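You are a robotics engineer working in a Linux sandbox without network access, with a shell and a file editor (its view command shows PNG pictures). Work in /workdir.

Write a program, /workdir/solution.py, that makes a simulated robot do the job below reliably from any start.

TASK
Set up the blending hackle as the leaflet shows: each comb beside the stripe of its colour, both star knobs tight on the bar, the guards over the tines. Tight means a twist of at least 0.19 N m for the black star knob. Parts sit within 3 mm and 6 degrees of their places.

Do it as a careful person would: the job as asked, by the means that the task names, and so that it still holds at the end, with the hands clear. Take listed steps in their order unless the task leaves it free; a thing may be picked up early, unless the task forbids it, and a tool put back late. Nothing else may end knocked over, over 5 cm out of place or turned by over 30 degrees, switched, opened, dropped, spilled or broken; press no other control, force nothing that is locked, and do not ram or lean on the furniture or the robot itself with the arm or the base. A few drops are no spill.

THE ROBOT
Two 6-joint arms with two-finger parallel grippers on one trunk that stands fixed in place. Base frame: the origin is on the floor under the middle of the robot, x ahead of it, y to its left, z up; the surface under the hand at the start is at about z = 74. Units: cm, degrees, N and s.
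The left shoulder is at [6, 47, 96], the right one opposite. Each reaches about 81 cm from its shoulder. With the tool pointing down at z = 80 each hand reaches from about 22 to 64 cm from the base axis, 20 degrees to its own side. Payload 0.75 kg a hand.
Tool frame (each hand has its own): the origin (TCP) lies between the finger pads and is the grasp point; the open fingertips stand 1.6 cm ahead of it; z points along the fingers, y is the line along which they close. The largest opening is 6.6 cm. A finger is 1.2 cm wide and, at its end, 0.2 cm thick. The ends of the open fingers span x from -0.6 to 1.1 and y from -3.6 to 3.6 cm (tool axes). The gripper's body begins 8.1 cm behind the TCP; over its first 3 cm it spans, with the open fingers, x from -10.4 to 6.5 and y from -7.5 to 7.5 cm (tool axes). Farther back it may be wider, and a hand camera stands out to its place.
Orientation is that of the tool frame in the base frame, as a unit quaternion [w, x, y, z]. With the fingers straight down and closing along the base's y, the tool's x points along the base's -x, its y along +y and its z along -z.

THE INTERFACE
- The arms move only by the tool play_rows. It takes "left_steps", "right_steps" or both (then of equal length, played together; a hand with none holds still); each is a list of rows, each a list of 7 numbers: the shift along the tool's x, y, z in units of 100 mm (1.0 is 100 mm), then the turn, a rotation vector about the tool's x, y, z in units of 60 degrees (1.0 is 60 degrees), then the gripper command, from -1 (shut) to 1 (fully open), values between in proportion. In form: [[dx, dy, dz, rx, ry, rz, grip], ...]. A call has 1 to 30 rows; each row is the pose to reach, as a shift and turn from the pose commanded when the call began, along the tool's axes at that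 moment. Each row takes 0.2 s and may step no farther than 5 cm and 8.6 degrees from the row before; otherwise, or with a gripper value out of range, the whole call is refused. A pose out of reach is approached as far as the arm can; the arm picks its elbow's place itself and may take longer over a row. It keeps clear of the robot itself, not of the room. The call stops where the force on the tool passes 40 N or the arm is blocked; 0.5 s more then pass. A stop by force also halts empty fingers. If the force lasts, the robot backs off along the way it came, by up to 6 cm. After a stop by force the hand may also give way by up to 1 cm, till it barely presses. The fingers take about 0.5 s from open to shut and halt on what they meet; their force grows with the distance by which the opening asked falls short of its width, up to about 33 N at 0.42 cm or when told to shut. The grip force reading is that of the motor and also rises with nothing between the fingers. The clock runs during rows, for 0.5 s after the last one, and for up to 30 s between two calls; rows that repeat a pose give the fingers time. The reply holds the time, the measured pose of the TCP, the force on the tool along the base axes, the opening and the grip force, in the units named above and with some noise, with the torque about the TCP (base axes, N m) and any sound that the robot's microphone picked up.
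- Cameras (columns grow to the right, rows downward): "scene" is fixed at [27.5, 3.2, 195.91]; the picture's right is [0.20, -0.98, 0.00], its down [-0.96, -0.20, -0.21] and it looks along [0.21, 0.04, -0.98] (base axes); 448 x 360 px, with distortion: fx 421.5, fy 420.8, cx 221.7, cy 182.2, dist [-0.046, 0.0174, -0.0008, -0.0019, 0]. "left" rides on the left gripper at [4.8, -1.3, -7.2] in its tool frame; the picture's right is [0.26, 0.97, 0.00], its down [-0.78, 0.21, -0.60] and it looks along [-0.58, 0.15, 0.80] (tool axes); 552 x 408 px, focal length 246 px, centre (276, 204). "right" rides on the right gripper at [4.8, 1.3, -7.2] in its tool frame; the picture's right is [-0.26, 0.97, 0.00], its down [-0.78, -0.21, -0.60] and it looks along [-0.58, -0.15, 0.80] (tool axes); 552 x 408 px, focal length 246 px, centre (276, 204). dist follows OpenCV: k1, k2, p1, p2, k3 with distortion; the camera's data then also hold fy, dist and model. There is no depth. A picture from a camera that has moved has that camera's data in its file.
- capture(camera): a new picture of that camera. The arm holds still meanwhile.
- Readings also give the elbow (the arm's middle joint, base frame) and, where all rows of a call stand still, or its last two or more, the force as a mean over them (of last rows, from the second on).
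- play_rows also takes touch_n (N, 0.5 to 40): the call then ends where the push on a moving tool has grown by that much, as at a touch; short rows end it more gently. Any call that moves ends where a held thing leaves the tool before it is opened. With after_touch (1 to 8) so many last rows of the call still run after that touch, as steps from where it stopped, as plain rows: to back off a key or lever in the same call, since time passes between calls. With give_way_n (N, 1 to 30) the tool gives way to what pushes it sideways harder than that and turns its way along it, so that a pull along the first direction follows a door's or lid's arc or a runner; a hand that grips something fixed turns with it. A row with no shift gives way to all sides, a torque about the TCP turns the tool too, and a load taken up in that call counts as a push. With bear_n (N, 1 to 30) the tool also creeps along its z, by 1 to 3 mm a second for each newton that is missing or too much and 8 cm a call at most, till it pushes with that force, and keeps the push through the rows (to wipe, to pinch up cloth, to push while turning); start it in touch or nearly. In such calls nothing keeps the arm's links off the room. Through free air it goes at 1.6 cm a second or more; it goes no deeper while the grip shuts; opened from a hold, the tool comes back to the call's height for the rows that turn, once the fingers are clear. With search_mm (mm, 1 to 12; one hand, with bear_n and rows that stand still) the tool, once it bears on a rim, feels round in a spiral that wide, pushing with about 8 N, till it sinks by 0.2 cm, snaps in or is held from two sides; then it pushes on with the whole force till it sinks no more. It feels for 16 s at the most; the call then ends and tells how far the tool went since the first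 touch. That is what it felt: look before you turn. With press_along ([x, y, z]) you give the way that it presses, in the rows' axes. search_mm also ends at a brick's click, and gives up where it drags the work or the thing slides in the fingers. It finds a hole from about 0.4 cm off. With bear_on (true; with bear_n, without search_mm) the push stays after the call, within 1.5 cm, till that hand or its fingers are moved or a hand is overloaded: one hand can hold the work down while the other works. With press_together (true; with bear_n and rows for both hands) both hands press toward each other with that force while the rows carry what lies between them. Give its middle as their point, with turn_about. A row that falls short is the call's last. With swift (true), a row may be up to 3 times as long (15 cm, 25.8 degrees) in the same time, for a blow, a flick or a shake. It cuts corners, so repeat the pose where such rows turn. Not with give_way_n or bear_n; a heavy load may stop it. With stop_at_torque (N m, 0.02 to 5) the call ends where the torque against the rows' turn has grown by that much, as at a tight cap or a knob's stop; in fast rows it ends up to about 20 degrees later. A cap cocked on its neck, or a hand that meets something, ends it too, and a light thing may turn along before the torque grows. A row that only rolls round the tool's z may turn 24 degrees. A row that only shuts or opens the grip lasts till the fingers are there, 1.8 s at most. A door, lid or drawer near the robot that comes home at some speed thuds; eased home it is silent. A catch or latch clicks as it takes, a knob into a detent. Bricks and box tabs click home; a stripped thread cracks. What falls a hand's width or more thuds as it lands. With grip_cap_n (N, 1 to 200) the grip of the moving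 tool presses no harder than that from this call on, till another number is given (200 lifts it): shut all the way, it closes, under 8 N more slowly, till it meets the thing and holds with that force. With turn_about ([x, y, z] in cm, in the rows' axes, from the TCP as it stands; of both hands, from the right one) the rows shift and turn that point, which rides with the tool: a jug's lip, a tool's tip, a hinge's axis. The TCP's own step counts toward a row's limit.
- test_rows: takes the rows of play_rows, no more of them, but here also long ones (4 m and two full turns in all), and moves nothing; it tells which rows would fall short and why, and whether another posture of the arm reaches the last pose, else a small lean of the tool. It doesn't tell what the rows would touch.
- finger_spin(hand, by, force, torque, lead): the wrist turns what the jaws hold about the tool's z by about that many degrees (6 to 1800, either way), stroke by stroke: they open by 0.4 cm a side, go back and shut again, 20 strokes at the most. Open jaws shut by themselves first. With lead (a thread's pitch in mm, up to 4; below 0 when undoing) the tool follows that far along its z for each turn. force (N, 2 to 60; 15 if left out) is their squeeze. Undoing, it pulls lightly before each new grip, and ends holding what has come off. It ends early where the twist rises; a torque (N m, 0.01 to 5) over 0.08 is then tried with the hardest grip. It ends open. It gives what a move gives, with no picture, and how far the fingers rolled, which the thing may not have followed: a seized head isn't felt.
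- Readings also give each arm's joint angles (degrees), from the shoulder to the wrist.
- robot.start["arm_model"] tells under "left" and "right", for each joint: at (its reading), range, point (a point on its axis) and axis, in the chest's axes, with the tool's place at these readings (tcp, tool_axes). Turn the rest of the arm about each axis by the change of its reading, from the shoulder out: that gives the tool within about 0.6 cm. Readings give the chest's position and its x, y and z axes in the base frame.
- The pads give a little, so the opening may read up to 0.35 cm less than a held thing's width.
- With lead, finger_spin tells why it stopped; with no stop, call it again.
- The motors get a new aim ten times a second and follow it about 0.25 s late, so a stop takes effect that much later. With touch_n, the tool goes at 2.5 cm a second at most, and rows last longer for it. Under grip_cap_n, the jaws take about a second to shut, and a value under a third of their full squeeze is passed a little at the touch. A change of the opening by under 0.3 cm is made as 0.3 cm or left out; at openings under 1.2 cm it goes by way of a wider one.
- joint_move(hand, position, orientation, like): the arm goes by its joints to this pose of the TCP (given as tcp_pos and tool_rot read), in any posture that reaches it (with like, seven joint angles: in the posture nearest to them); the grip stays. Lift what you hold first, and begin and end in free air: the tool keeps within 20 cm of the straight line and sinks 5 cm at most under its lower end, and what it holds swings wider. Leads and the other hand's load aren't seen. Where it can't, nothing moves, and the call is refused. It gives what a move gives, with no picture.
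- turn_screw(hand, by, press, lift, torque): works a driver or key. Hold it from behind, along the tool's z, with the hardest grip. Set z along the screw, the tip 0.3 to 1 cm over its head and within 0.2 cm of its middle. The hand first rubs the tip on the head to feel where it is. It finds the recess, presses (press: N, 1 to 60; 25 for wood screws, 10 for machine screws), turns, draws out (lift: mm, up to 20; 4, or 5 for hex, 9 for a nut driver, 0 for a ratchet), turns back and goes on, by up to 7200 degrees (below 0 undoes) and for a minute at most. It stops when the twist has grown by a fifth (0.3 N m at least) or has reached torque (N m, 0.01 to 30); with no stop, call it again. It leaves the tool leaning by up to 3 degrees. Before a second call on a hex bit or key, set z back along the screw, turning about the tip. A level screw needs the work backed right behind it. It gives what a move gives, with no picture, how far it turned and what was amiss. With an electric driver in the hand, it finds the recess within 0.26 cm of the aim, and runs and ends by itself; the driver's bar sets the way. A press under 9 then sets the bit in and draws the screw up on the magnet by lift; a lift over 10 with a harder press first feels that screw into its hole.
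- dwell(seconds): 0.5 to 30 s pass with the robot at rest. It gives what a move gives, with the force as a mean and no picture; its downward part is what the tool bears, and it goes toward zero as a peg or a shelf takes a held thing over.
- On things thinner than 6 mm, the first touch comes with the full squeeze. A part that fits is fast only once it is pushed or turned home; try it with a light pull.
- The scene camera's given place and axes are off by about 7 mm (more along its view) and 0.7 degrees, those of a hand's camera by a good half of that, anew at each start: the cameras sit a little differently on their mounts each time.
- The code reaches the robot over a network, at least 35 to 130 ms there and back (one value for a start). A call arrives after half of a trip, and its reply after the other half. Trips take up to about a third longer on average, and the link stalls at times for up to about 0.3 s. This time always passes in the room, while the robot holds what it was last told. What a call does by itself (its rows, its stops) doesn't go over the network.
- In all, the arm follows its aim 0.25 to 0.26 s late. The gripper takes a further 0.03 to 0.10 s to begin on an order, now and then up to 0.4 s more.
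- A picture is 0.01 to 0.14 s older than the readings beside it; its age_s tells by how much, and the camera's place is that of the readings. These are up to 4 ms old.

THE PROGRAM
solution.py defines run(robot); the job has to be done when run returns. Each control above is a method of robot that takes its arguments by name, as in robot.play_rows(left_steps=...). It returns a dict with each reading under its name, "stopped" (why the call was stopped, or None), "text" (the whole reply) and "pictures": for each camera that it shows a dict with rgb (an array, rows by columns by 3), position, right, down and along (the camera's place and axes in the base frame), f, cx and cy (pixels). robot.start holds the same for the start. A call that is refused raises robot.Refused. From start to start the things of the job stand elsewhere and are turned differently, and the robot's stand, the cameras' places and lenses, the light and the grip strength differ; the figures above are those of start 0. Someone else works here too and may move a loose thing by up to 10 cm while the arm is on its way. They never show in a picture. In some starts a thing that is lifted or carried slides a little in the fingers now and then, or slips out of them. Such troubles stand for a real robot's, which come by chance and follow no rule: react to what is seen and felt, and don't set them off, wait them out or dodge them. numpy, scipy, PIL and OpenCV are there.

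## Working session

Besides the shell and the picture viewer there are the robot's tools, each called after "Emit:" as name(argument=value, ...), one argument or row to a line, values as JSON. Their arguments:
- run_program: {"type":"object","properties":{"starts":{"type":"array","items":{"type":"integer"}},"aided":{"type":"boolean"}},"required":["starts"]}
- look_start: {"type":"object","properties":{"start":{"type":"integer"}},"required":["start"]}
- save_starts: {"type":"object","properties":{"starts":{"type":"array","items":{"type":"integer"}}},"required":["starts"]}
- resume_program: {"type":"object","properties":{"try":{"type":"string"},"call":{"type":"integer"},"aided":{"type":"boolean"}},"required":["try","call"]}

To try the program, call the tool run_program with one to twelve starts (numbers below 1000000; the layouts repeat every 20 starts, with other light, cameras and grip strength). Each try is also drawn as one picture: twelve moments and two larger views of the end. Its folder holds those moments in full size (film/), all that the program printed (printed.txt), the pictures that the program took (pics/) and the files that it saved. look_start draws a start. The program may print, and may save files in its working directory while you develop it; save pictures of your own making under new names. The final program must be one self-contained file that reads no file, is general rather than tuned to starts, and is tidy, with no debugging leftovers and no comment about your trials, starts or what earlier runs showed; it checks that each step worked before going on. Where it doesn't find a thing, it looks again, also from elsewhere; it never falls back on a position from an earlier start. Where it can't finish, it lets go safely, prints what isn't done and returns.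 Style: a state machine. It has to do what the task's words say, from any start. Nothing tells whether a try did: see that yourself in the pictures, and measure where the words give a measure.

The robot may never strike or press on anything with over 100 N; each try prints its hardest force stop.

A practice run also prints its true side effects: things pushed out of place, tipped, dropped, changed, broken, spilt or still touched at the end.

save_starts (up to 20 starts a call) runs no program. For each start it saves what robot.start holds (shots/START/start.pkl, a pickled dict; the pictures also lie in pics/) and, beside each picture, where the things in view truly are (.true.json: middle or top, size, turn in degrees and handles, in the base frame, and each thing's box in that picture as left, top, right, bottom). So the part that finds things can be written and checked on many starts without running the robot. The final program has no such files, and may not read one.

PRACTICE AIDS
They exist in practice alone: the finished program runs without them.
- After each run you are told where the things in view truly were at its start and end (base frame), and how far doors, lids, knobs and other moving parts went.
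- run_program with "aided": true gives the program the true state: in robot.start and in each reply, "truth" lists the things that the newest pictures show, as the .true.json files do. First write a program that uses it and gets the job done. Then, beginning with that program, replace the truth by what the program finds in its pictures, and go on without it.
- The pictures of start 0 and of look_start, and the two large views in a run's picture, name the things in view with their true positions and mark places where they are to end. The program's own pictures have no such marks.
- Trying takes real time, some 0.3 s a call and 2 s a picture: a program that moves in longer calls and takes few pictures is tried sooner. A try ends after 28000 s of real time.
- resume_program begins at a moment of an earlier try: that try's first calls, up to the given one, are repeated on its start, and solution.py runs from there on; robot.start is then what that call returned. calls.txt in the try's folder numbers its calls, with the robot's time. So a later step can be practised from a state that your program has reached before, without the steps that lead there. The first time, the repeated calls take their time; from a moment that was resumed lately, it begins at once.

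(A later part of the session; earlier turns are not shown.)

Emit:
run_program(
  starts=[713,724,800,801,802,803,805,806,807,810,814,817],
)

```text
start 713: the program ran to its end; ended at 1913 s after 970 calls; force stops 0; side effects: none; picture: runs/047_start713/film.png
truly, at the start (base frame, cm): hackle block middle [48.4, -13.9, 76.8], turned -178.0 degrees; fine blue comb middle [63.2, 37.5, 79.2], turned -172.0 degrees; fine blue comb middle [47.4, 31.0, 79.2], turned 32.0 degrees; fine blue comb middle [44.1, 21.2, 79.2], turned -19.0 degrees; fine blue comb middle [64.4, 24.2, 79.2], turned 74.0 degrees; coarse red comb middle [56.4, 25.5, 79.2], turned 159.0 degrees; coarse red comb middle [51.5, 36.8, 79.2], turned 100.0 degrees; coarse red comb middle [54.7, 18.9, 79.2], turned 67.0 degrees; coarse red comb middle [40.5, 29.7, 79.2], turned 16.0 degrees; clamp bar middle [45.2, -24.1, 75.9], turned -178.0 degrees; tine guard middle [48.1, -33.0, 76.6], turned 5.0 degrees; tine guard middle [48.6, -38.5, 76.6], turned 5.0 degrees; black star knob middle [43.4, -50.5, 75.1], turned -56.0 degrees; black star knob middle [57.4, -41.8, 75.5], turned 143.0 degrees; hackle bar tray middle [48.4, -35.5, 74.6], turned -85.0 degrees
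truly, at the end (base frame, cm): hackle block middle [38.5, -5.1, 76.8], turned 103.0 degrees; fine blue comb middle [36.4, -3.3, 81.0], turned 103.0 degrees; fine blue comb middle [38.3, -12.0, 81.0], turned -77.0 degrees; fine blue comb middle [37.4, -7.7, 81.0], turned -77.0 degrees; fine blue comb middle [35.3, 1.0, 81.0], turned 103.0 degrees; coarse red comb middle [38.6, 1.8, 81.0], turned 103.0 degrees; coarse red comb middle [41.7, -11.3, 81.0], turned -77.0 degrees; clamp bar middle [38.5, -5.2, 78.2], turned -76.0 degrees; tine guard middle [36.8, -5.6, 85.0], turned 103.0 degrees; tine guard middle [40.1, -4.7, 85.0], turned 104.0 degrees; black star knob middle [41.3, -17.0, 79.7], turned 102.0 degrees; black star knob middle [35.7, 6.8, 79.7], turned -52.0 degrees; hackle bar tray middle [48.4, -35.8, 74.6], turned -85.0 degrees; hackle comb tray middle [49.4, 26.4, 74.6], turned -87.0 degrees
knob: the knob lies otherwise than it seemed
The hackle is set up.

start 724: the program ran to its end; ended at 1592 s after 904 calls; force stops 0; side effects: none; picture: runs/047_start724/film.png
truly, at the start (base frame, cm): hackle block middle [51.9, 5.6, 76.8], turned -14.0 degrees; fine blue comb middle [55.2, 42.9, 79.2], turned -180.0 degrees; fine blue comb middle [50.8, 35.3, 79.2], turned -119.0 degrees; fine blue comb middle [32.5, 29.4, 79.2], turned 96.0 degrees; fine blue comb middle [60.4, 24.7, 79.2], turned -18.0 degrees; coarse red comb middle [59.1, 29.9, 79.2], turned -44.0 degrees; coarse red comb middle [40.7, 40.0, 79.2], turned -163.0 degrees; coarse red comb middle [41.6, 24.5, 79.2], turned 84.0 degrees; coarse red comb middle [35.0, 35.3, 79.2], turned 89.0 degrees; clamp bar middle [52.6, -23.1, 75.9], turned 11.0 degrees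; tine guard middle [49.2, -31.1, 76.6], turned -6.0 degrees; tine guard middle [43.5, -35.9, 76.5], turned 178.0 degrees; black star knob middle [34.4, -47.6, 75.3], turned -178.0 degrees; black star knob middle [45.5, -42.7, 75.5], turned -156.0 degrees; hackle comb tray middle [46.7, 32.0, 74.6], turned -93.0 degrees; hackle bar tray middle [48.9, -33.6, 74.6], turned -96.0 degrees
truly, at the end (base frame, cm): hackle block middle [35.5, 1.8, 76.8], turned -79.0 degrees; fine blue comb middle [36.8, 4.4, 81.0], turned 101.0 degrees; fine blue comb middle [37.6, -0.1, 81.0], turned 101.0 degrees; fine blue comb middle [38.4, -4.5, 81.0], turned 101.0 degrees; fine blue comb middle [35.9, 8.7, 81.0], turned -79.0 degrees; coarse red comb middle [32.5, 8.1, 81.0], turned -79.0 degrees; coarse red comb middle [34.2, -0.8, 81.0], turned 101.0 degrees; coarse red comb middle [33.4, 3.7, 81.0], turned 101.0 degrees; coarse red comb middle [35.1, -5.1, 81.0], turned 101.0 degrees; clamp bar middle [35.5, 1.9, 78.2], turned 101.0 degrees; tine guard middle [33.8, 1.4, 85.0], turned 101.0 degrees; tine guard middle [37.2, 2.1, 85.0], turned -79.0 degrees; black star knob middle [37.8, -10.2, 79.7], turned -33.0 degrees; black star knob middle [33.2, 13.8, 79.7], turned 166.0 degrees; hackle comb tray middle [46.7, 32.0, 74.6], turned -93.0 degrees; hackle bar tray middle [48.9, -33.6, 74.6], turned -96.0 degrees
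knob: the block is not where it was
knob: the knob lies otherwise than it seemed
stage: the knob lies otherwise than it seemed
guard: the right arm was stopped: stopped in row 4 (right hand): the held thing left the tool; the commanded pose is now the measured one
The hackle is set up.

start 800: the program ran to its end; ended at 1445 s after 818 calls; force stops 0; side effects: none; picture: runs/047_start800/film.png
truly, at the start (base frame, cm): hackle block middle [55.4, -0.4, 76.8], turned -6.0 degrees; fine blue comb middle [67.7, 37.6, 79.2], turned 63.0 degrees; fine blue comb middle [56.2, 35.3, 79.2], turned 127.0 degrees; fine blue comb middle [43.9, 28.5, 79.2], turned -96.0 degrees; fine blue comb middle [65.0, 26.8, 79.2], turned -91.0 degrees; coarse red comb middle [62.3, 34.9, 79.2], turned -95.0 degrees; coarse red comb middle [49.0, 38.6, 79.2], turned -115.0 degrees; coarse red comb middle [49.7, 28.6, 79.2], turned 145.0 degrees; coarse red comb middle [40.5, 36.9, 79.2], turned 72.0 degrees; clamp bar middle [53.7, -22.5, 75.9], turned -8.0 degrees; tine guard middle [53.0, -28.5, 76.6], turned -8.0 degrees; tine guard middle [51.5, -32.9, 76.6], turned -8.0 degrees; black star knob middle [37.7, -40.6, 75.5], turned 33.0 degrees; black star knob middle [43.0, -37.0, 75.5], turned -31.0 degrees; hackle bar tray middle [52.6, -31.0, 74.6], turned -98.0 degrees; hackle comb tray middle [53.3, 35.5, 74.6], turned -93.0 degrees
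truly, at the end (base frame, cm): hackle block middle [39.2, 0.9, 76.8], turned -90.0 degrees; fine blue comb middle [41.0, 3.1, 81.0], turned -90.0 degrees; fine blue comb middle [41.0, -1.4, 81.0], turned 90.0 degrees; fine blue comb middle [40.9, -5.8, 81.0], turned -90.0 degrees; fine blue comb middle [41.0, 7.7, 81.0], turned -90.0 degrees; coarse red comb middle [37.5, 7.7, 81.0], turned -90.0 degrees; coarse red comb middle [37.5, -1.4, 81.0], turned 90.0 degrees; coarse red comb middle [37.6, 3.1, 81.0], turned 90.0 degrees; coarse red comb middle [37.5, -5.8, 81.0], turned 90.0 degrees; clamp bar middle [39.3, 0.9, 78.2], turned 90.0 degrees; tine guard middle [37.5, 0.9, 85.0], turned 90.0 degrees; tine guard middle [41.0, 0.9, 85.0], turned 90.0 degrees; black star knob middle [39.2, -11.3, 79.7], turned 24.0 degrees; black star knob middle [39.3, 13.1, 79.7], turned -145.0 degrees; hackle bar tray middle [52.6, -31.0, 74.6], turned -98.0 degrees; hackle comb tray middle [53.5, 35.4, 74.6], turned -94.0 degrees
The hackle is set up.

start 801: the program ran to its end; ended at 1457 s after 776 calls; force stops 0; side effects: none; picture: runs/047_start801/film.png
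truly, at the start (base frame, cm): hackle block middle [45.2, 0.8, 76.8], turned -137.0 degrees; fine blue comb middle [54.6, 41.1, 79.2], turned 21.0 degrees; fine blue comb middle [48.9, 32.5, 79.2], turned -44.0 degrees; fine blue comb middle [30.5, 27.4, 79.2], turned -58.0 degrees; fine blue comb middle [56.2, 25.0, 79.2], turned 85.0 degrees; coarse red comb middle [54.5, 36.7, 79.2], turned -12.0 degrees; coarse red comb middle [39.3, 40.9, 79.2], turned -106.0 degrees; coarse red comb middle [36.6, 25.2, 79.2], turned 107.0 degrees; coarse red comb middle [30.2, 37.0, 79.2], turned 38.0 degrees; clamp bar middle [43.7, -24.5, 75.9], turned -7.0 degrees; tine guard middle [43.0, -30.5, 76.6], turned -7.0 degrees; tine guard middle [42.4, -36.0, 76.6], turned -7.0 degrees; black star knob middle [33.6, -38.9, 75.5], turned 45.0 degrees; black star knob middle [38.4, -41.3, 75.5], turned 30.0 degrees; hackle bar tray middle [42.8, -33.0, 74.6], turned -97.0 degrees; hackle comb tray middle [43.2, 33.7, 74.6], turned -86.0 degrees
truly, at the end (base frame, cm): hackle block middle [36.6, 1.4, 76.8], turned -108.0 degrees; fine blue comb middle [38.9, 3.0, 81.0], turned -107.0 degrees; fine blue comb middle [37.5, -1.3, 81.0], turned -108.0 degrees; fine blue comb middle [36.2, -5.6, 81.0], turned -108.0 degrees; fine blue comb middle [40.3, 7.3, 81.0], turned 72.0 degrees; coarse red comb middle [37.1, 8.3, 81.0], turned -108.0 degrees; coarse red comb middle [34.3, -0.2, 81.0], turned -108.0 degrees; coarse red comb middle [35.7, 4.0, 81.0], turned 72.0 degrees; coarse red comb middle [33.0, -4.5, 81.0], turned -108.0 degrees; clamp bar middle [36.6, 1.4, 78.2], turned 72.0 degrees; tine guard middle [35.0, 1.9, 85.0], turned 72.0 degrees; tine guard middle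 [38.2, 0.8, 85.0], turned 72.0 degrees; black star knob middle [40.3, 13.0, 79.7], turned -117.0 degrees; black star knob middle [32.9, -10.2, 79.7], turned 104.0 degrees; hackle bar tray middle [42.8, -33.0, 74.6], turned -97.0 degrees; hackle comb tray middle [43.2, 33.7, 74.6], turned -86.0 degrees
The hackle is set up.

start 802: the program ran to its end; ended at 1702 s after 1008 calls; force stops 0; side effects: none; picture: runs/047_start802/film.png
truly, at the start (base frame, cm): hackle block middle [54.4, 2.8, 76.8], turned -165.0 degrees; fine blue comb middle [63.6, 38.5, 79.2], turned 171.0 degrees; fine blue comb middle [57.7, 26.6, 79.2], turned 125.0 degrees; fine blue comb middle [50.0, 18.6, 79.2], turned -3.0 degrees; fine blue comb middle [67.4, 18.6, 79.2], turned -82.0 degrees; coarse red comb middle [64.0, 27.6, 79.2], turned -92.0 degrees; coarse red comb middle [55.6, 34.9, 79.2], turned -170.0 degrees; coarse red comb middle [62.6, 19.5, 79.2], turned -12.0 degrees; coarse red comb middle [50.6, 29.8, 79.2], turned -21.0 degrees; clamp bar middle [57.0, -26.8, 75.9], turned -13.0 degrees; tine guard middle [62.7, -32.0, 76.5], turned 170.0 degrees; tine guard middle [54.4, -38.0, 76.6], turned -13.0 degrees; black star knob middle [40.4, -39.8, 75.5], turned -103.0 degrees; black star knob middle [58.0, -43.8, 75.5], turned -23.0 degrees
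truly, at the end (base frame, cm): hackle block middle [41.9, -2.8, 76.8], turned -85.0 degrees; fine blue comb middle [43.4, -0.3, 81.0], turned 95.0 degrees; fine blue comb middle [43.8, -4.8, 81.0], turned 95.0 degrees; fine blue comb middle [44.2, -9.3, 81.0], turned -85.0 degrees; fine blue comb middle [43.0, 4.1, 81.0], turned -85.0 degrees; coarse red comb middle [40.0, -0.6, 81.0], turned -84.0 degrees; coarse red comb middle [40.8, -9.7, 81.0], turned 96.0 degrees; coarse red comb middle [39.6, 3.8, 81.0], turned -84.0 degrees; coarse red comb middle [40.4, -5.2, 81.0], turned -85.0 degrees; clamp bar middle [41.9, -2.8, 78.2], turned 95.0 degrees; tine guard middle [40.2, -3.0, 85.0], turned -85.0 degrees; tine guard middle [43.6, -2.6, 85.0], turned 94.0 degrees; black star knob middle [40.7, 9.4, 79.7], turned -179.0 degrees; black star knob middle [43.1, -14.9, 79.7], turned -1.0 degrees; hackle comb tray middle [53.1, 27.2, 74.6], turned -87.0 degrees; hackle bar tray middle [55.1, -35.1, 74.6], turned -103.0 degrees
comb: the fingers can't get at the red comb
bar: the right arm was stopped: stopped in row 6 (right hand): the held thing left the tool; the commanded pose is now the measured one
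tighten: the right arm was stopped: stopped in row 9 (right hand): the arm was blocked (hand on something outside); the commanded pose is now the measured one
The hackle is set up.

start 803: the program ran to its end; ended at 1483 s after 787 calls; force stops 0; side effects: none; picture: runs/047_start803/film.png
truly, at the start (base frame, cm): hackle block middle [52.0, 1.3, 76.8], turned -85.0 degrees; fine blue comb middle [55.2, 37.2, 79.2], turned -17.0 degrees; fine blue comb middle [45.2, 33.7, 79.2], turned -66.0 degrees; fine blue comb middle [33.8, 32.9, 79.2], turned -41.0 degrees; fine blue comb middle [53.7, 26.3, 79.2], turned 175.0 degrees; coarse red comb middle [54.5, 32.7, 79.2], turned 154.0 degrees; coarse red comb middle [51.2, 42.1, 79.2], turned 2.0 degrees; coarse red comb middle [44.1, 27.8, 79.2], turned -67.0 degrees; coarse red comb middle [36.3, 37.8, 79.2], turned 77.0 degrees; clamp bar middle [50.7, -24.8, 75.9], turned 2.0 degrees; tine guard middle [50.9, -30.8, 76.6], turned 2.0 degrees; tine guard middle [51.0, -36.3, 76.6], turned 2.0 degrees; black star knob middle [35.8, -42.4, 75.5], turned 25.0 degrees; black star knob middle [52.5, -40.8, 75.5], turned -4.0 degrees
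truly, at the end (base frame, cm): hackle block middle [41.8, 0.6, 76.8], turned -94.0 degrees; fine blue comb middle [43.7, 2.8, 81.0], turned -94.0 degrees; fine blue comb middle [43.0, -6.2, 81.0], turned -94.0 degrees; fine blue comb middle [43.3, -1.8, 81.0], turned -94.0 degrees; fine blue comb middle [44.0, 7.2, 81.0], turned 86.0 degrees; coarse red comb middle [40.6, 7.5, 81.0], turned 86.0 degrees; coarse red comb middle [40.3, 3.0, 81.0], turned -94.0 degrees; coarse red comb middle [39.9, -1.5, 81.0], turned -94.0 degrees; coarse red comb middle [39.6, -6.0, 81.0], turned 86.0 degrees; clamp bar middle [41.9, 0.7, 78.2], turned 86.0 degrees; tine guard middle [40.1, 0.7, 85.0], turned 86.0 degrees; tine guard middle [43.5, 0.6, 85.0], turned 86.0 degrees; black star knob middle [42.6, 12.8, 79.7], turned -47.0 degrees; black star knob middle [40.9, -11.5, 79.7], turned 37.0 degrees; hackle comb tray middle [48.1, 34.5, 74.6], turned -100.0 degrees; hackle bar tray middle [50.5, -34.3, 74.6], turned -87.0 degrees
knob: the knob lies otherwise than it seemed
guard: the right arm was stopped: stopped in row 5 (right hand): the held thing left the tool; the commanded pose is now the measured one
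The hackle is set up.

start 805: the program ran to its end; ended at 1533 s after 773 calls; force stops 0; side effects: none; picture: runs/047_start805/film.png
truly, at the start (base frame, cm): hackle block middle [53.7, -2.6, 76.8], turned -175.0 degrees; fine blue comb middle [58.6, 42.0, 79.2], turned -163.0 degrees; fine blue comb middle [52.6, 32.1, 79.2], turned 109.0 degrees; fine blue comb middle [36.8, 24.7, 79.2], turned 14.0 degrees; fine blue comb middle [60.8, 23.5, 79.2], turned -12.0 degrees; coarse red comb middle [62.0, 33.9, 79.2], turned -103.0 degrees; coarse red comb middle [49.7, 40.6, 79.2], turned -96.0 degrees; coarse red comb middle [47.3, 25.8, 79.2], turned -100.0 degrees; coarse red comb middle [43.7, 30.0, 79.2], turned -63.0 degrees; clamp bar middle [48.3, -27.7, 75.9], turned -1.0 degrees; tine guard middle [48.2, -33.7, 76.6], turned -1.0 degrees; tine guard middle [48.1, -39.2, 76.6], turned -1.0 degrees; black star knob middle [35.0, -40.8, 75.5], turned 125.0 degrees; black star knob middle [43.9, -43.1, 75.5], turned 34.0 degrees; hackle bar tray middle [48.2, -36.2, 74.6], turned -91.0 degrees; hackle comb tray middle [48.5, 33.2, 74.6], turned -99.0 degrees
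truly, at the end (base frame, cm): hackle block middle [39.0, 2.1, 76.8], turned -102.0 degrees; fine blue comb middle [41.1, 3.9, 81.0], turned 78.0 degrees; fine blue comb middle [40.2, -0.5, 81.0], turned 78.0 degrees; fine blue comb middle [39.3, -4.9, 81.0], turned -102.0 degrees; fine blue comb middle [42.1, 8.3, 81.0], turned -102.0 degrees; coarse red comb middle [38.8, 9.0, 81.0], turned -102.0 degrees; coarse red comb middle [36.8, 0.2, 81.0], turned -102.0 degrees; coarse red comb middle [37.8, 4.6, 81.0], turned -102.0 degrees; coarse red comb middle [35.9, -4.1, 81.0], turned -102.0 degrees; clamp bar middle [39.1, 2.1, 78.2], turned 78.0 degrees; tine guard middle [37.3, 2.4, 85.0], turned 78.0 degrees; tine guard middle [40.6, 1.7, 85.0], turned 78.0 degrees; black star knob middle [41.5, 14.0, 79.7], turned -52.0 degrees; black star knob middle [36.4, -9.9, 79.7], turned 27.0 degrees; hackle bar tray middle [48.2, -36.2, 74.6], turned -91.0 degrees; hackle comb tray middle [48.5, 33.2, 74.6], turned -99.0 degrees
The hackle is set up.

start 806: the program ran to its end; ended at 1499 s after 841 calls; force stops 0; side effects: none; picture: runs/047_start806/film.png
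truly, at the start (base frame, cm): hackle block middle [46.6, -3.1, 76.8], turned -148.0 degrees; fine blue comb middle [53.3, 36.3, 79.2], turned 31.0 degrees; fine blue comb middle [43.1, 33.5, 79.2], turned -99.0 degrees; fine blue comb middle [39.4, 30.8, 79.2], turned -103.0 degrees; fine blue comb middle [53.4, 25.8, 79.2], turned -121.0 degrees; coarse red comb middle [54.6, 31.1, 79.2], turned -38.0 degrees; coarse red comb middle [47.5, 43.4, 79.2], turned 27.0 degrees; coarse red comb middle [44.6, 24.4, 79.2], turned 173.0 degrees; coarse red comb middle [28.9, 35.8, 79.2], turned 114.0 degrees; clamp bar middle [51.2, -26.3, 75.9], turned -16.0 degrees; tine guard middle [45.1, -32.0, 76.6], turned -9.0 degrees; tine guard middle [44.3, -37.5, 76.6], turned -9.0 degrees; black star knob middle [37.5, -45.0, 75.5], turned -47.0 degrees; black star knob middle [42.4, -43.3, 75.5], turned -99.0 degrees; hackle comb tray middle [43.1, 33.5, 74.6], turned -100.0 degrees; hackle bar tray middle [44.7, -34.5, 74.6], turned -99.0 degrees
truly, at the end (base frame, cm): hackle block middle [34.8, -0.6, 76.8], turned -108.0 degrees; fine blue comb middle [37.2, 1.0, 81.0], turned -108.0 degrees; fine blue comb middle [35.8, -3.3, 81.0], turned -108.0 degrees; fine blue comb middle [34.4, -7.6, 81.0], turned 72.0 degrees; fine blue comb middle [38.5, 5.2, 81.0], turned -108.0 degrees; coarse red comb middle [35.3, 6.3, 81.0], turned -108.0 degrees; coarse red comb middle [32.5, -2.3, 81.0], turned -108.0 degrees; coarse red comb middle [34.0, 2.0, 81.0], turned 72.0 degrees; coarse red comb middle [31.1, -6.5, 81.0], turned 72.0 degrees; clamp bar middle [34.9, -0.6, 78.2], turned 72.0 degrees; tine guard middle [33.2, -0.1, 85.0], turned 72.0 degrees; tine guard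 middle [36.4, -1.3, 85.0], turned 73.0 degrees; black star knob middle [31.0, -12.2, 79.7], turned 114.0 degrees; black star knob middle [38.6, 11.0, 79.7], turned 140.0 degrees; hackle comb tray middle [43.1, 33.5, 74.6], turned -100.0 degrees; hackle bar tray middle [44.7, -34.5, 74.6], turned -99.0 degrees
The hackle is set up.

start 807: the program ran to its end; ended at 1454 s after 793 calls; force stops 1, the hardest at 40 N; side effects: none; picture: runs/047_start807/film.png
truly, at the start (base frame, cm): hackle block middle [51.4, 6.8, 76.8], turned 168.0 degrees; fine blue comb middle [56.8, 44.2, 79.2], turned -3.0 degrees; fine blue comb middle [53.0, 32.8, 79.2], turned -138.0 degrees; fine blue comb middle [36.5, 26.0, 79.2], turned -50.0 degrees; fine blue comb middle [61.8, 27.9, 79.2], turned 60.0 degrees; coarse red comb middle [56.0, 38.0, 79.2], turned 31.0 degrees; coarse red comb middle [49.8, 41.5, 79.2], turned 12.0 degrees; coarse red comb middle [46.3, 29.1, 79.2], turned -2.0 degrees; coarse red comb middle [43.1, 38.8, 79.2], turned -1.0 degrees; clamp bar middle [49.1, -12.9, 74.6], turned 156.0 degrees; tine guard middle [47.7, -32.1, 76.6], turned -1.0 degrees; tine guard middle [47.6, -37.6, 76.6], turned -1.0 degrees; black star knob middle [34.3, -39.5, 75.5], turned 114.0 degrees; black star knob middle [41.7, -41.4, 75.5], turned 102.0 degrees; hackle comb tray middle [47.7, 35.1, 74.6], turned -95.0 degrees; hackle bar tray middle [47.6, -34.6, 74.6], turned -91.0 degrees
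truly, at the end (base frame, cm): hackle block middle [35.6, -2.2, 76.8], turned 100.0 degrees; fine blue comb middle [35.1, -9.2, 81.0], turned -80.0 degrees; fine blue comb middle [32.9, 4.1, 81.0], turned -80.0 degrees; coarse red comb middle [36.1, 4.7, 81.0], turned -80.0 degrees; coarse red comb middle [37.7, -4.2, 81.0], turned -80.0 degrees; coarse red comb middle [38.4, -8.6, 81.0], turned -80.0 degrees; clamp bar middle [35.7, -2.3, 78.2], turned -80.0 degrees; tine guard middle [33.9, -2.6, 85.0], turned 99.0 degrees; tine guard middle [37.3, -2.0, 85.0], turned 100.0 degrees; black star knob middle [33.6, 9.8, 79.7], turned -51.0 degrees; black star knob middle [37.7, -14.3, 79.7], turned 113.0 degrees; hackle bar tray middle [47.6, -34.6, 74.6], turned -91.0 degrees; hackle comb tray middle [47.7, 35.1, 74.6], turned -95.0 degrees
The hackle is set up.

start 810: the program ran to its end; ended at 1866 s after 1041 calls; force stops 0; side effects: none; picture: runs/047_start810/film.png
truly, at the start (base frame, cm): hackle block middle [56.8, -4.6, 76.8], turned 20.0 degrees; fine blue comb middle [58.3, 41.0, 79.2], turned -96.0 degrees; fine blue comb middle [51.2, 29.1, 79.2], turned -96.0 degrees; fine blue comb middle [39.5, 25.7, 79.2], turned 141.0 degrees; fine blue comb middle [63.1, 21.8, 79.2], turned -32.0 degrees; coarse red comb middle [66.2, 36.4, 79.2], turned 95.0 degrees; coarse red comb middle [48.1, 41.1, 79.2], turned 172.0 degrees; coarse red comb middle [55.6, 23.8, 79.2], turned -88.0 degrees; clamp bar middle [54.6, -24.2, 75.9], turned -5.0 degrees; tine guard middle [54.1, -30.2, 76.6], turned -5.0 degrees; tine guard middle [53.7, -35.7, 76.6], turned -5.0 degrees; black star knob middle [47.2, -46.4, 75.1], turned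 -12.0 degrees; black star knob middle [59.5, -43.5, 75.5], turned 128.0 degrees; hackle bar tray middle [53.9, -32.7, 74.6], turned -95.0 degrees
truly, at the end (base frame, cm): hackle block middle [39.2, -0.3, 76.8], turned -91.0 degrees; fine blue comb middle [40.9, -2.5, 81.0], turned -91.0 degrees; fine blue comb middle [40.9, -7.1, 81.0], turned 89.0 degrees; coarse red comb middle [37.7, 6.5, 81.0], turned 89.0 degrees; coarse red comb middle [37.5, -2.6, 81.0], turned 89.0 degrees; coarse red comb middle [37.6, 1.9, 81.0], turned -91.0 degrees; coarse red comb middle [37.4, -7.0, 81.0], turned 89.0 degrees; clamp bar middle [39.3, -0.3, 78.2], turned 89.0 degrees; tine guard middle [37.6, -0.3, 85.0], turned 89.0 degrees; tine guard middle [41.0, -0.2, 85.0], turned 89.0 degrees; black star knob middle [39.5, 11.9, 79.7], turned -81.0 degrees; black star knob middle [39.0, -12.5, 79.7], turned 154.0 degrees; hackle comb tray middle [51.7, 31.9, 74.6], turned -93.0 degrees; hackle bar tray middle [53.9, -32.7, 74.6], turned -95.0 degrees
stage: the knob lies otherwise than it seemed
The hackle is set up.

start 814: the program ran to its end; ended at 1399 s after 779 calls; force stops 0; side effects: none; picture: runs/047_start814/film.png
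truly, at the start (base frame, cm): hackle block middle [45.4, -8.6, 76.8], turned -45.0 degrees; fine blue comb middle [48.1, 33.9, 79.2], turned -120.0 degrees; fine blue comb middle [37.5, 24.7, 79.2], turned -76.0 degrees; fine blue comb middle [32.3, 14.8, 79.2], turned -55.0 degrees; fine blue comb middle [47.4, 16.2, 79.2], turned 6.0 degrees; coarse red comb middle [48.6, 21.1, 79.2], turned -78.0 degrees; coarse red comb middle [38.6, 33.3, 79.2], turned -176.0 degrees; coarse red comb middle [41.8, 18.8, 79.2], turned -34.0 degrees; coarse red comb middle [32.6, 31.4, 79.2], turned 169.0 degrees; clamp bar middle [44.9, -31.3, 75.9], turned 5.0 degrees; tine guard middle [47.1, -38.8, 76.6], turned 8.0 degrees; tine guard middle [45.9, -42.7, 76.6], turned 5.0 degrees; black star knob middle [34.2, -47.8, 75.5], turned -120.0 degrees; hackle bar tray middle [45.6, -39.7, 74.6], turned -85.0 degrees; hackle comb tray middle [42.9, 24.3, 74.6], turned -88.0 degrees
truly, at the end (base frame, cm): hackle block middle [37.2, -6.2, 76.8], turned -67.0 degrees; fine blue comb middle [37.8, -3.5, 81.0], turned 113.0 degrees; fine blue comb middle [41.4, -11.8, 81.0], turned -67.0 degrees; fine blue comb middle [39.6, -7.7, 81.0], turned -67.0 degrees; fine blue comb middle [36.2, 0.6, 81.0], turned -67.0 degrees; coarse red comb middle [33.0, -0.6, 81.0], turned -67.0 degrees; coarse red comb middle [38.2, -13.1, 81.0], turned 113.0 degrees; coarse red comb middle [34.7, -4.8, 81.0], turned -67.0 degrees; coarse red comb middle [36.5, -9.0, 81.0], turned 113.0 degrees; clamp bar middle [37.2, -6.2, 78.2], turned 113.0 degrees; tine guard middle [35.6, -6.9, 85.0], turned 113.0 degrees; tine guard middle [38.7, -5.6, 85.0], turned 113.0 degrees; black star knob middle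 [32.5, 5.0, 79.7], turned 152.0 degrees; black star knob middle [41.9, -17.5, 79.7], turned 138.0 degrees; hackle bar tray middle [45.6, -39.7, 74.6], turned -85.0 degrees; hackle comb tray middle [42.9, 24.3, 74.6], turned -88.0 degrees
comb: the fingers can't get at the red comb
bar: the right arm was stopped: stopped in row 5 (right hand): the held thing left the tool; the commanded pose is now the measured one
The hackle is set up.

start 817: the program ran to its end; ended at 1771 s after 993 calls; force stops 0; side effects: none; picture: runs/047_start817/film.png
truly, at the start (base frame, cm): hackle block middle [53.4, -10.8, 76.8], turned 49.0 degrees; fine blue comb middle [68.4, 33.2, 79.2], turned -82.0 degrees; fine blue comb middle [53.4, 26.2, 79.2], turned -86.0 degrees; fine blue comb middle [50.4, 19.3, 79.2], turned -108.0 degrees; fine blue comb middle [66.4, 22.8, 79.2], turned -58.0 degrees; coarse red comb middle [60.0, 27.2, 79.2], turned 115.0 degrees; coarse red comb middle [56.9, 33.6, 79.2], turned 14.0 degrees; coarse red comb middle [57.2, 18.2, 79.2], turned -86.0 degrees; coarse red comb middle [47.7, 28.5, 79.2], turned 66.0 degrees; clamp bar middle [57.5, -35.4, 75.9], turned 178.0 degrees; tine guard middle [54.3, -42.5, 76.6], turned -11.0 degrees; tine guard middle [49.3, -46.8, 76.4], turned -23.0 degrees; black star knob middle [36.9, -50.8, 75.5], turned 19.0 degrees; black star knob middle [54.5, -55.1, 75.5], turned -160.0 degrees; hackle bar tray middle [53.8, -44.9, 74.6], turned -101.0 degrees
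truly, at the end (base frame, cm): hackle block middle [38.6, -4.1, 76.8], turned 92.0 degrees; fine blue comb middle [36.9, -2.0, 81.0], turned -88.0 degrees; fine blue comb middle [37.2, -10.9, 81.0], turned -88.0 degrees; fine blue comb middle [37.0, -6.4, 81.0], turned -88.0 degrees; fine blue comb middle [36.7, 2.5, 81.0], turned -88.0 degrees; coarse red comb middle [40.4, -6.3, 81.0], turned -88.0 degrees; coarse red comb middle [40.5, -10.8, 81.0], turned 92.0 degrees; clamp bar middle [38.6, -4.2, 78.2], turned -88.0 degrees; tine guard middle [36.9, -4.2, 85.0], turned 92.0 degrees; tine guard middle [40.3, -4.1, 85.0], turned 92.0 degrees; black star knob middle [38.2, 8.1, 79.7], turned 3.0 degrees; black star knob middle [39.1, -16.3, 79.7], turned -29.0 degrees; hackle comb tray middle [53.6, 26.2, 74.6], turned -87.0 degrees; hackle bar tray middle [53.8, -44.9, 74.6], turned -101.0 degrees
bar: the right arm was stopped: stopped in row 4 (right hand): the held thing left the tool; the commanded pose is now the measured one
The hackle is set up.
```

```bash
cd /workdir; ls runs | tail -14 | tr '\n' ' '; echo; ls -la runs/047_start802; n=$(grep -n '!!! tighten' runs/047_start802/log.txt | head -1 | cut -d: -f1); sed -n "$((n-42)),$((n+12))p" runs/047_start802/log.txt | cut -c1-200
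```

```text
045_start730 045_start737 047_start713 047_start724 047_start800 047_start801 047_start802 047_start803 047_start805 047_start806 047_start807 047_start810 047_start814 047_start817 
total 190584
drwxr-xr-x   4 agent agent      4096 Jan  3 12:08 .
drwxr-xr-x 195 agent agent      4096 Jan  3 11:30 ..
-rw-r--r--   1 agent agent     21925 Jan  1  1970 calls.txt
drwxr-xr-x   2 agent agent      4096 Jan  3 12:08 film
-rw-r--r--   1 agent agent   1314995 Jan  1  1970 film.png
-rw-r--r--   1 agent agent    129990 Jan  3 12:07 log.txt
drwxr-xr-x   2 agent agent     20480 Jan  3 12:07 pics
-rw-r--r--   1 agent agent       361 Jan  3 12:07 printed.txt
-rw-r--r--   1 agent agent 177484011 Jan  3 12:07 replies.pkl
-rw-r--r--   1 agent agent    140681 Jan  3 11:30 solution.py
-rw-r--r--   1 agent agent   8303399 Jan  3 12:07 states.pkl
-rw-r--r--   1 agent agent   7692153 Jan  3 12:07 views.pkl
    #631 t1073 r rows 3 tip [ 42.42 -14.92  80.1 ] miss [-0.09 -0.09 -0.11] lean 11 w 2.47 F [-6.3, -4.8, 1.8] 
  see_held #632r share 0.60 n 58 knob moved [ 0.19  0.05 -0.03  0.35 -0.66  0.08]
  see_block #632r share 0.91 n 165 [41.13 -2.45 77.6 ] yaw -84 tilt 0 surprise 0 resid [-0.01 -0.05  0.07 -0.42  0.44  0.14]
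  aim #632r  MISS [-0.06 -0.11  1.06]
    #633 t1075 r rows 3 tip [ 42.64 -14.65  80.21] miss [ 0.15  0.17 -0.03] lean 11 w 2.47 F [9.1, 6.4, -3.3] 
  see_held #634r share 0.68 n 65 knob moved [ 0.19  0.05 -0.03  0.76 -0.87 -0.08]
  see_block #634r share 0.91 n 171 [41.13 -2.45 77.6 ] yaw -84 tilt 0 surprise 0 resid [-0.01 -0.04  0.06 -0.48  0.39  0.19]
  aim #634r  MISS [0.13 0.17 1.17]
    #635 t1078 r rows 2 tip [ 42.64 -14.79  80.25] miss [0.12 0.02 0.01] lean 11 w 2.47 F [9.1, 6.8, -3.9] 
  see_held #636r share 0.66 n 63 knob moved [ 0.18  0.05 -0.03  0.66 -0.73 -0.93]
  see_block #636r share 0.93 n 174 [41.12 -2.44 77.6 ] yaw -84 tilt 0 surprise 0 resid [-0.   -0.02  0.05 -0.39  0.38  0.15]
  aim #636r  MISS [0.11 0.02 1.21]
    #637 t1080 r rows 2 tip [ 42.51 -14.73  80.3 ] miss [-0.02  0.07  0.06] lean 12 w 2.47 F [7.4, 5.6, -3.6] 
    #638 t1080 r rows 1 tip [ 42.35 -14.89  80.32] miss [-0.17 -0.09  0.03] lean 11 w 2.47 F [3.2, 2.0, -4.3] 
    #639 t1081 r rows 2 tip [ 42.55 -14.86  80.34] miss [ 0.03 -0.05  0.01] lean 11 w 2.47 F [7.2, 4.4, -2.6] 
    #640 t1082 r rows 2 tip [ 42.56 -14.87  80.35] miss [ 0.04 -0.06  0.  ] lean 11 w 2.47 F [4.6, 2.4, -4.5] 
    #641 t1083 r rows 2 tip [ 42.56 -14.86  80.37] miss [ 0.03 -0.05  0.01] lean 11 w 2.47 F [4.6, 3.2, -3.4] 
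  centre   CENTRE 4 [ 0.04 -0.05  1.34]
    #642 t1085 r rows 4 tip [ 42.72 -14.62  80.01] miss [0.16 0.23 0.58] lean 12 w 2.47 F [-2.5, -3.2, 11.3] push [ 1.67  1.23 -6.93] twist 0.03
    #643 t1086 r rows 3 tip [ 42.54 -14.78  80.7 ] miss [ 0.02  0.02 -0.13] lean 11 w 2.47 F [2.2, 0.9, -6.0] 
  see_held #644r share 0.75 n 72 knob moved [0. 0. 0. 0. 0. 0.]
  see_block #644r share 0.96 n 172 [41.12 -2.44 77.6 ] yaw -84 tilt 0 surprise 0 resid [-0.01 -0.    0.03 -0.09  0.33  0.  ]
  aim #644r  MISS [ 0.26 -0.07  1.66]
    #646 t1099 r rows 53 tip [ 42.32 -14.68  80.29] miss [0.04 0.03 0.05] lean 11 w 2.47 F [0.1, -0.9, 2.4] 
  see_held #647r share 0.86 n 83 knob moved [ 0.02 -0.02 -0.03  0.44 -0.41  2.76]
  see_block #647r share 0.85 n 282 [41.11 -2.48 77.6 ] yaw -83 tilt 0 surprise 0 resid [ 0.08 -0.03  0.19 -0.04  1.63  0.26]
  aim #647r  MISS [0.04 0.14 1.19]
    #648 t1102 r rows 4 tip [ 42.22 -14.81  80.19] miss [-0.06 -0.02 -0.09] lean 11 w 2.47 F [7.5, 5.3, -4.0] 
  see_held #649r share 0.84 n 81 knob moved [ 0.02 -0.01 -0.02  0.52 -0.42  2.69]
  see_block #649r share 0.91 n 285 [41.11 -2.5  77.6 ] yaw -83 tilt 0 surprise 0 resid [ 0.04 -0.01  0.08  0.08  0.63  0.1 ]
  aim #649r  MISS [-0.07  0.03  1.12]
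    #650 t1104 r rows 2 tip [ 42.24 -14.79  80.26] miss [-0.05  0.06  0.07] lean 11 w 2.47 F [5.8, 5.9, -4.0] 
    #651 t1105 r rows 2 tip [ 42.34 -14.88  80.29] miss [ 0.05 -0.04  0.03] lean 11 w 2.47 F [5.3, 4.6, -4.6] 
    #652 t1106 r rows 2 tip [ 42.26 -14.81  80.3 ] miss [-0.03  0.03  0.01] lean 11 w 2.47 F [3.2, 1.9, -4.3] 
  centre   CENTRE 3 [-0.03  0.03  1.24]
    #653 t1107 r rows 4 tip [ 42.3  -14.79  79.65] miss [0.04 0.02 0.19] lean 11 w 2.47 F [0.5, 0.0, 9.3] push [ 2.53  2.15 -4.03] twist 0.01
  lower   LOWER knob attempt 1 [0.01 0.05 0.59]
    #654 t1111 r rows 9 tip [ 42.27 -14.63  79.65] miss [ 0.03 -0.   -0.  ] lean 11 w 2.47 F [-3.1, -3.1, 9.5] push [-0.85 -0.77 -1.72] twist 0.06
=== TIGHTEN #654 t1111 real 1278
    #655 grip r 3.4 -> 3.33 0.1
#656 STOP play_rows {} clock: 1114.7
  tighten   TIGHT height 0.60
!!! tighten: the right arm was stopped: stopped in row 9 (right hand): the arm was blocked (hand on something outside); the commanded pose is now the measured one
=== RECOVER #656 t1115 real 1287
=== SURVEY #656 t1115 real 1287
    #657 t1118 r rows 15 tip [ 28.91 -34.89 105.86] miss [-0.09  0.11 -0.14] lean 10 w 3.38 F [4.8, 3.8, 2.4] 
    #658 t1120 l rows 5 tip [ 25.88  37.63 103.77] miss [-0.1  -0.07  0.04] lean 10 w 6.58 F [4.5, -2.7, 4.3] 
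    #658 t1120 r rows 5 tip [ 25.86 -37.67 103.74] miss [-0.11  0.02  0.01] lean 10 w 6.58 F [3.8, 2.8, 3.8] 
  see_tray #659l share 0.79 n 208 [51.87 27.44 75.25] yaw 3 tilt 0 surprise -1
  see_tray #660r share 0.80 n 222 [ 54.29 -34.71  75.22] yaw -13 tilt 0 surprise -1
    #661 t1124 l rows 16 tip [ 38.82  54.68 101.51] miss [-0.15 -0.01 -0.22] lean 0 w 6.58 F [-7.2, -2.2, -4.2] 
    #661 t1124 r rows 15 tip [ 38.93 -54.56 101.64] miss [-0.05  0.13 -0.09] lean 0 w 6.58 F [-3.1, 1.1, -2.0] 
  see_tray #662l share 0.74 n 182 [51.99 27.54 75.38] yaw 3 tilt 0 surprise -1
  see_block #662l share 0.97 n 106 [41.06 -2.41 77.6 ] yaw -84 tilt 0 surprise 0 resid [ 0.36 -0.11 -0.21  0.01 -0.14 -0.69]
  see_tray #663r share 0.84 n 240 [ 54.37 -34.76  75.42] yaw -13 tilt 0 surprise -1
```

```bash
cd /workdir && for d in runs/047_*; do echo "$(basename $d): torque stops $(grep -c 'STOP.*stop_at_torque' $d/log.txt) [$(grep -o "STOP.*stop_at_torque': [0-9.]*" $d/log.txt | grep -o '[0-9.]*$' | cut -c1-4 | tr '\n' ' ')] $(grep 'ASKEW' $d/log.txt | tail -1 | sed 's/array//g; s/  */ /g' | cut -c1-110)"; done
```

```text
047_start713: torque stops 6 [0.23 0.23 0.23 0.3 0.28 0.27 ]  askew ASKEW 0 [(([ 0.04, -1.63]), 0.9, 0), (([-0.01, 1.69]), -1.5, 1)]
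047_start724: torque stops 6 [0.3 0.3 0.28 0.3 0.3 0.3 ]  askew ASKEW 0 [(([0.08, 1.72]), 0.0, 0), (([ 0.17, -1.72]), -2.1, 1)]
047_start800: torque stops 6 [0.3 0.3 0.3 0.3 0.3 0.3 ]  askew ASKEW 0 [(([0.07, 1.77]), 0.3, 0), (([ 0.1 , -1.62]), 0.4, 0)]
047_start801: torque stops 6 [0.3 0.3 0.3 0.3 0.3 0.3 ]  askew ASKEW 0 [(([0.17, 1.83]), 3.2, 0), (([ 0.04, -1.56]), 1.5, 0)]
047_start802: torque stops 6 [0.3 0.3 0.3 0.3 0.3 0.3 ]  askew ASKEW 0 [(([-0.01, 1.76]), 2.0, 0), (([ 0.07, -1.67]), -0.5, 0)]
047_start803: torque stops 6 [0.3 0.3 0.3 0.3 0.3 0.3 ]  askew ASKEW 0 [(([0.03, 1.8 ]), 2.2, 0), (([ 0.11, -1.58]), 1.7, 1)]
047_start805: torque stops 3 [0.3 0.3 0.3 ]  askew ASKEW 0 [(([0.1 , 1.72]), -1.4, 0), (([ 0.14, -1.61]), 0.7, 0)]
047_start806: torque stops 5 [0.3 0.3 0.3 0.3 0.28 ]  askew ASKEW 0 [(([0.07, 1.82]), 3.1, 2), (([ 0.12, -1.59]), 0.5, 3)]
047_start807: torque stops 6 [0.3 0.3 0.3 0.3 0.3 0.3 ]  askew ASKEW 0 [(([-0.02, -1.68]), -0.4, 0), (([-0. , 1.73]), 0.8, 0)]
047_start810: torque stops 6 [0.3 0.3 0.3 0.3 0.3 0.3 ]  askew ASKEW 0 [(([-0.15, 1.79]), 1.5, 5), (([-0.02, -1.61]), 0.4, 4)]
047_start814: torque stops 6 [0.3 0.3 0.3 0.3 0.3 0.3 ]  askew ASKEW 0 [(([0.01, 1.68]), -0.4, 0), (([-0.03, -1.76]), -2.8, 1)]
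047_start817: torque stops 6 [0.3 0.3 0.28 0.3 0.3 0.3 ]  askew ASKEW 0 [(([-0.04, -1.61]), 2.5, 1), (([0.03, 1.71]), 1.5, 0)]
```

```bash
cd /workdir && grep -n "symmetry\|variants" src/*.py | cut -c1-170; for s in 805 713; do echo "## $s"; awk '/=== TIGHTEN/{p=1} /=== CHOOSE/{p=0} p' runs/047_start$s/log.txt | grep -E "twist|STOP|KNOB |=== |grip . 0.0" | sed -E 's/.*(twist [0-9.]+).*/\1/; s/.*STOP.*/STOP/; s/.*KNOB [0-9.]+ [0-9]+ z/z/; s/.*grip . 0.0 -> /w/; s/twist /T/' | tr '\n' ' ' | sed 's/===/\n===/g' | cut -c1-1100; echo; done
```

```text
src/40_parts.py:207:    variants are other first guesses for a fit; width is what the shut fingers read on it, depth how far
src/40_parts.py:210:    symmetry = 180  # the turn about its upright that leaves it the same
src/40_parts.py:217:    def __init__(self, name, colour, bodies, model, search=None, variants=(), width=0.0, depth=0.0, play=()):
src/40_parts.py:219:        self.variants, self.width, self.depth, self.play = [np.eye(4), *variants], width, depth, play
src/40_parts.py:254:        pinched = apply(inverse(hold), tips) * [1, 0, 1] if self.symmetry == 180 else self.middle
src/40_parts.py:256:        along = unit(np.cross(hold[:3, 1] * (1 if self.symmetry < 180 else [0, 1, 0]), up))
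src/40_parts.py:265:    def fit(self, view, guess, reaches, screens=(), variants=None, model=None):
src/40_parts.py:268:        guesses = [guess @ variant for variant in self.variants[:variants]]
src/40_parts.py:290:    symmetry, turns = 60, range(0, 360, 15)
src/70_hands.py:139:        return fit.pose @ turn(z=wrap(turned, kind.symmetry) - turned)
src/70_hands.py:202:                guesses += [held @ variant for variant in kind.variants[1:3]]
## 805

=== TIGHTEN #313 t540 real 608 z 0.61 w2.52 25.3 T0.06 z 0.59 w2.48 26.0 T0.07 z 0.58 w2.52 26.3 T0.05 z 0.55 w2.48 25.9 T0.05 z 0.54 w2.52 26.4 T0.04 z 0.54 w2.48 26.1 T0.00 z 0.53 w2.52 25.9 T0.04 z 0.49 w2.48 25.7 T0.03 z 0.48 w2.52 25.8 T0.02 z 0.47 w2.48 26.0 T0.01 z 0.45 w2.52 26.1 T0.07 z 0.41 w2.48 26.2 T0.04 z 0.40 w2.52 26.0 T0.08 z 0.38 w2.48 26.3 T0.00 z 0.37 w2.52 26.3 T0.09 z 0.34 w2.48 26.3 T0.08 z 0.34 w2.52 26.0 T0.02 z 0.32 w2.48 25.9 T0.00 z 0.30 w2.52 26.2 T0.06 z 0.26 w2.48 26.0 T0.07 z 0.24 w2.52 25.7 T0.11 z 0.21 w2.48 25.8 T0.05 z 0.21 w2.52 25.7 T0.12 z 0.16 w2.48 25.9 T0.05 z 0.15 w2.52 25.4 T0.13 z 0.15 w2.48 26.0 T0.01 z 0.11 w2.52 25.7 T0.09 z 0.11 w2.48 26.0 T0.05 z 0.07 w2.52 25.9 T0.19 z 0.07 w2.48 25.7 T0.24 z 0.09 w2.48 25.7 T0.22 z 0.06 w2.48 26.3 STOP T0.06 z 0.08 w2.48 25.9 T0.27 z 0.08 w2.48 26.1 T0.30 z 0.06 w2.48 26.0 STOP T0.07 z 0.09 w2.48 26.1 T0.32 
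=== TIGHTEN #525 t1037 real 1351 z 0.59 w2.48 25.9 T0.01 z 0.57 w2.52 25.8 T0.06 z 0.55 w2.48 25.9 T0.01 z 0.53 w2.52 25.9 T0.01 z 0.50 w2.48 26.3 T0.05 z 0.51 w2.52 26.0 T0.00 z 0.48 w2.48 26.4 T0.00 z 0.46 w2.52 25.9 T0.02 z 0.40 w2.48 26.2 T0.03 z 0.43 w2.52 26.2 T0.03 z 0.42 w2.48 26.0 T0.06 z 0.37 w2.52 26.4 T0.02 z 0.34 w2.48 25.8 T0.01 z 0.33 w2.52 26.2 T0.06 z 0.32 w2.48 25.9 T0.00 z 0.28 w2.52 26.0 T0.05 z 0.27 w2.48 25.7 T0.03 z 0.25 w2.52 26.1 T0.01 z 0.25 w2.52 25.7 T0.03 z 0.18 w2.52 26.3 T0.04 z 0.19 w2.52 26.2 T0.00 z 0.16 w2.48 25.7 T0.00 z 0.15 w2.52 26.1 T0.04 z 0.10 w2.48 26.1 T0.04 z 0.09 w2.52 25.7 T0.03 z 0.10 w2.48 25.9 T0.07 z 0.09 w2.52 25.8 T0.00 z 0.05 w2.48 26.1 T0.03 z 0.03 w2.52 25.7 T0.31 z 0.02 w2.52 26.1 T0.31 z 0.00 w2.52 26.2 T0.24 z 0.04 w2.52 26.0 STOP T0.13 

## 713

=== TIGHTEN #370 t623 real 686 z 0.60 w2.49 22.0 T0.03 z 0.60 w2.55 22.0 T0.00 z 0.56 w2.49 22.2 T0.04 z 0.58 w2.55 21.4 T0.01 z 0.52 w2.49 22.0 T0.07 z 0.52 w2.52 22.1 T0.03 z 0.49 w2.49 21.8 T0.02 z 0.47 w2.52 22.1 T0.03 z 0.48 w2.52 21.7 T0.02 z 0.43 w2.52 21.8 T0.03 z 0.42 w2.52 22.3 T0.06 z 0.38 w2.52 22.1 T0.00 z 0.39 w2.52 22.1 T0.05 z 0.36 w2.52 22.2 T0.02 z 0.34 w2.52 21.5 T0.01 z 0.32 w2.52 21.8 T0.04 z 0.31 w2.52 22.2 T0.04 z 0.28 w2.52 22.2 T0.03 z 0.26 w2.52 21.8 T0.09 z 0.26 w2.52 22.3 T0.06 z 0.23 w2.52 22.0 T0.04 z 0.21 w2.49 22.3 T0.01 z 0.18 w2.52 21.7 T0.11 z 0.16 w2.49 21.8 T0.05 z 0.14 w2.55 22.4 T0.07 z 0.15 w2.49 21.8 T0.01 z 0.11 w2.55 21.6 T0.07 z 0.10 w2.49 22.6 T0.01 z 0.07 w2.55 22.4 T0.23 z 0.08 w2.52 22.0 T0.27 z 0.09 w2.52 21.4 T0.20 z 0.06 w2.55 21.7 T0.18 z 0.07 w2.55 21.9 T0.12 z 0.07 w2.55 22.0 T0.15 z 0.08 w2.55 22.0 T0.10 z 0.05 w2.55 22.0 T0.12 z 0.09 w2.52 21.9 T0.09 z 0.06 w2.52 22.2 T0.04 z 0.06 w2.52 22.0 T0.10 z 0.07 w2.52 22.6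 T0.14 z 0.08 w2.52 21.8 T0.22 z 0.06 w2.52 22.2 T0.10 z 0.05 w2.49 21.6 T0.10 z 0.06 w2.49 22.0 T0.15 z 0.08 w2.49 
=== TIGHTEN #703 t1378 real 1853 z 0.56 w2.55 22.9 T0.01 z 0.56 w2.49 22.4 T0.04 z 0.55 w2.55 22.0 T0.01 z 0.51 w2.49 22.4 T0.05 z 0.52 w2.55 21.9 T0.07 z 0.51 w2.49 22.3 T0.03 z 0.45 w2.55 21.6 T0.05 z 0.45 w2.49 22.2 T0.01 z 0.39 w2.55 22.3 T0.00 z 0.39 w2.49 21.7 T0.01 z 0.39 w2.55 22.2 T0.02 z 0.34 w2.49 21.7 T0.04 z 0.33 w2.55 22.1 T0.02 z 0.30 w2.49 22.1 T0.01 z 0.30 w2.55 21.9 T0.03 z 0.26 w2.49 21.7 T0.01 z 0.24 w2.55 21.5 T0.05 z 0.25 w2.49 21.9 T0.02 z 0.22 w2.55 22.2 T0.03 z 0.18 w2.49 21.9 T0.00 z 0.19 w2.55 22.3 T0.02 z 0.15 w2.49 21.9 T0.00 z 0.15 w2.55 21.9 T0.05 z 0.09 w2.49 21.9 T0.04 z 0.10 w2.55 22.1 T0.00 z 0.11 w2.49 21.9 T0.01 z 0.09 w2.55 22.1 T0.01 z 0.01 w2.49 22.4 T0.00 z 0.01 w2.55 22.1 STOP T0.10 z 0.04 w2.55 22.2 T0.07 z -0.03 w2.52 22.1 STOP T0.04 z 0.01 w2.52 22.2 STOP T0.06 
```

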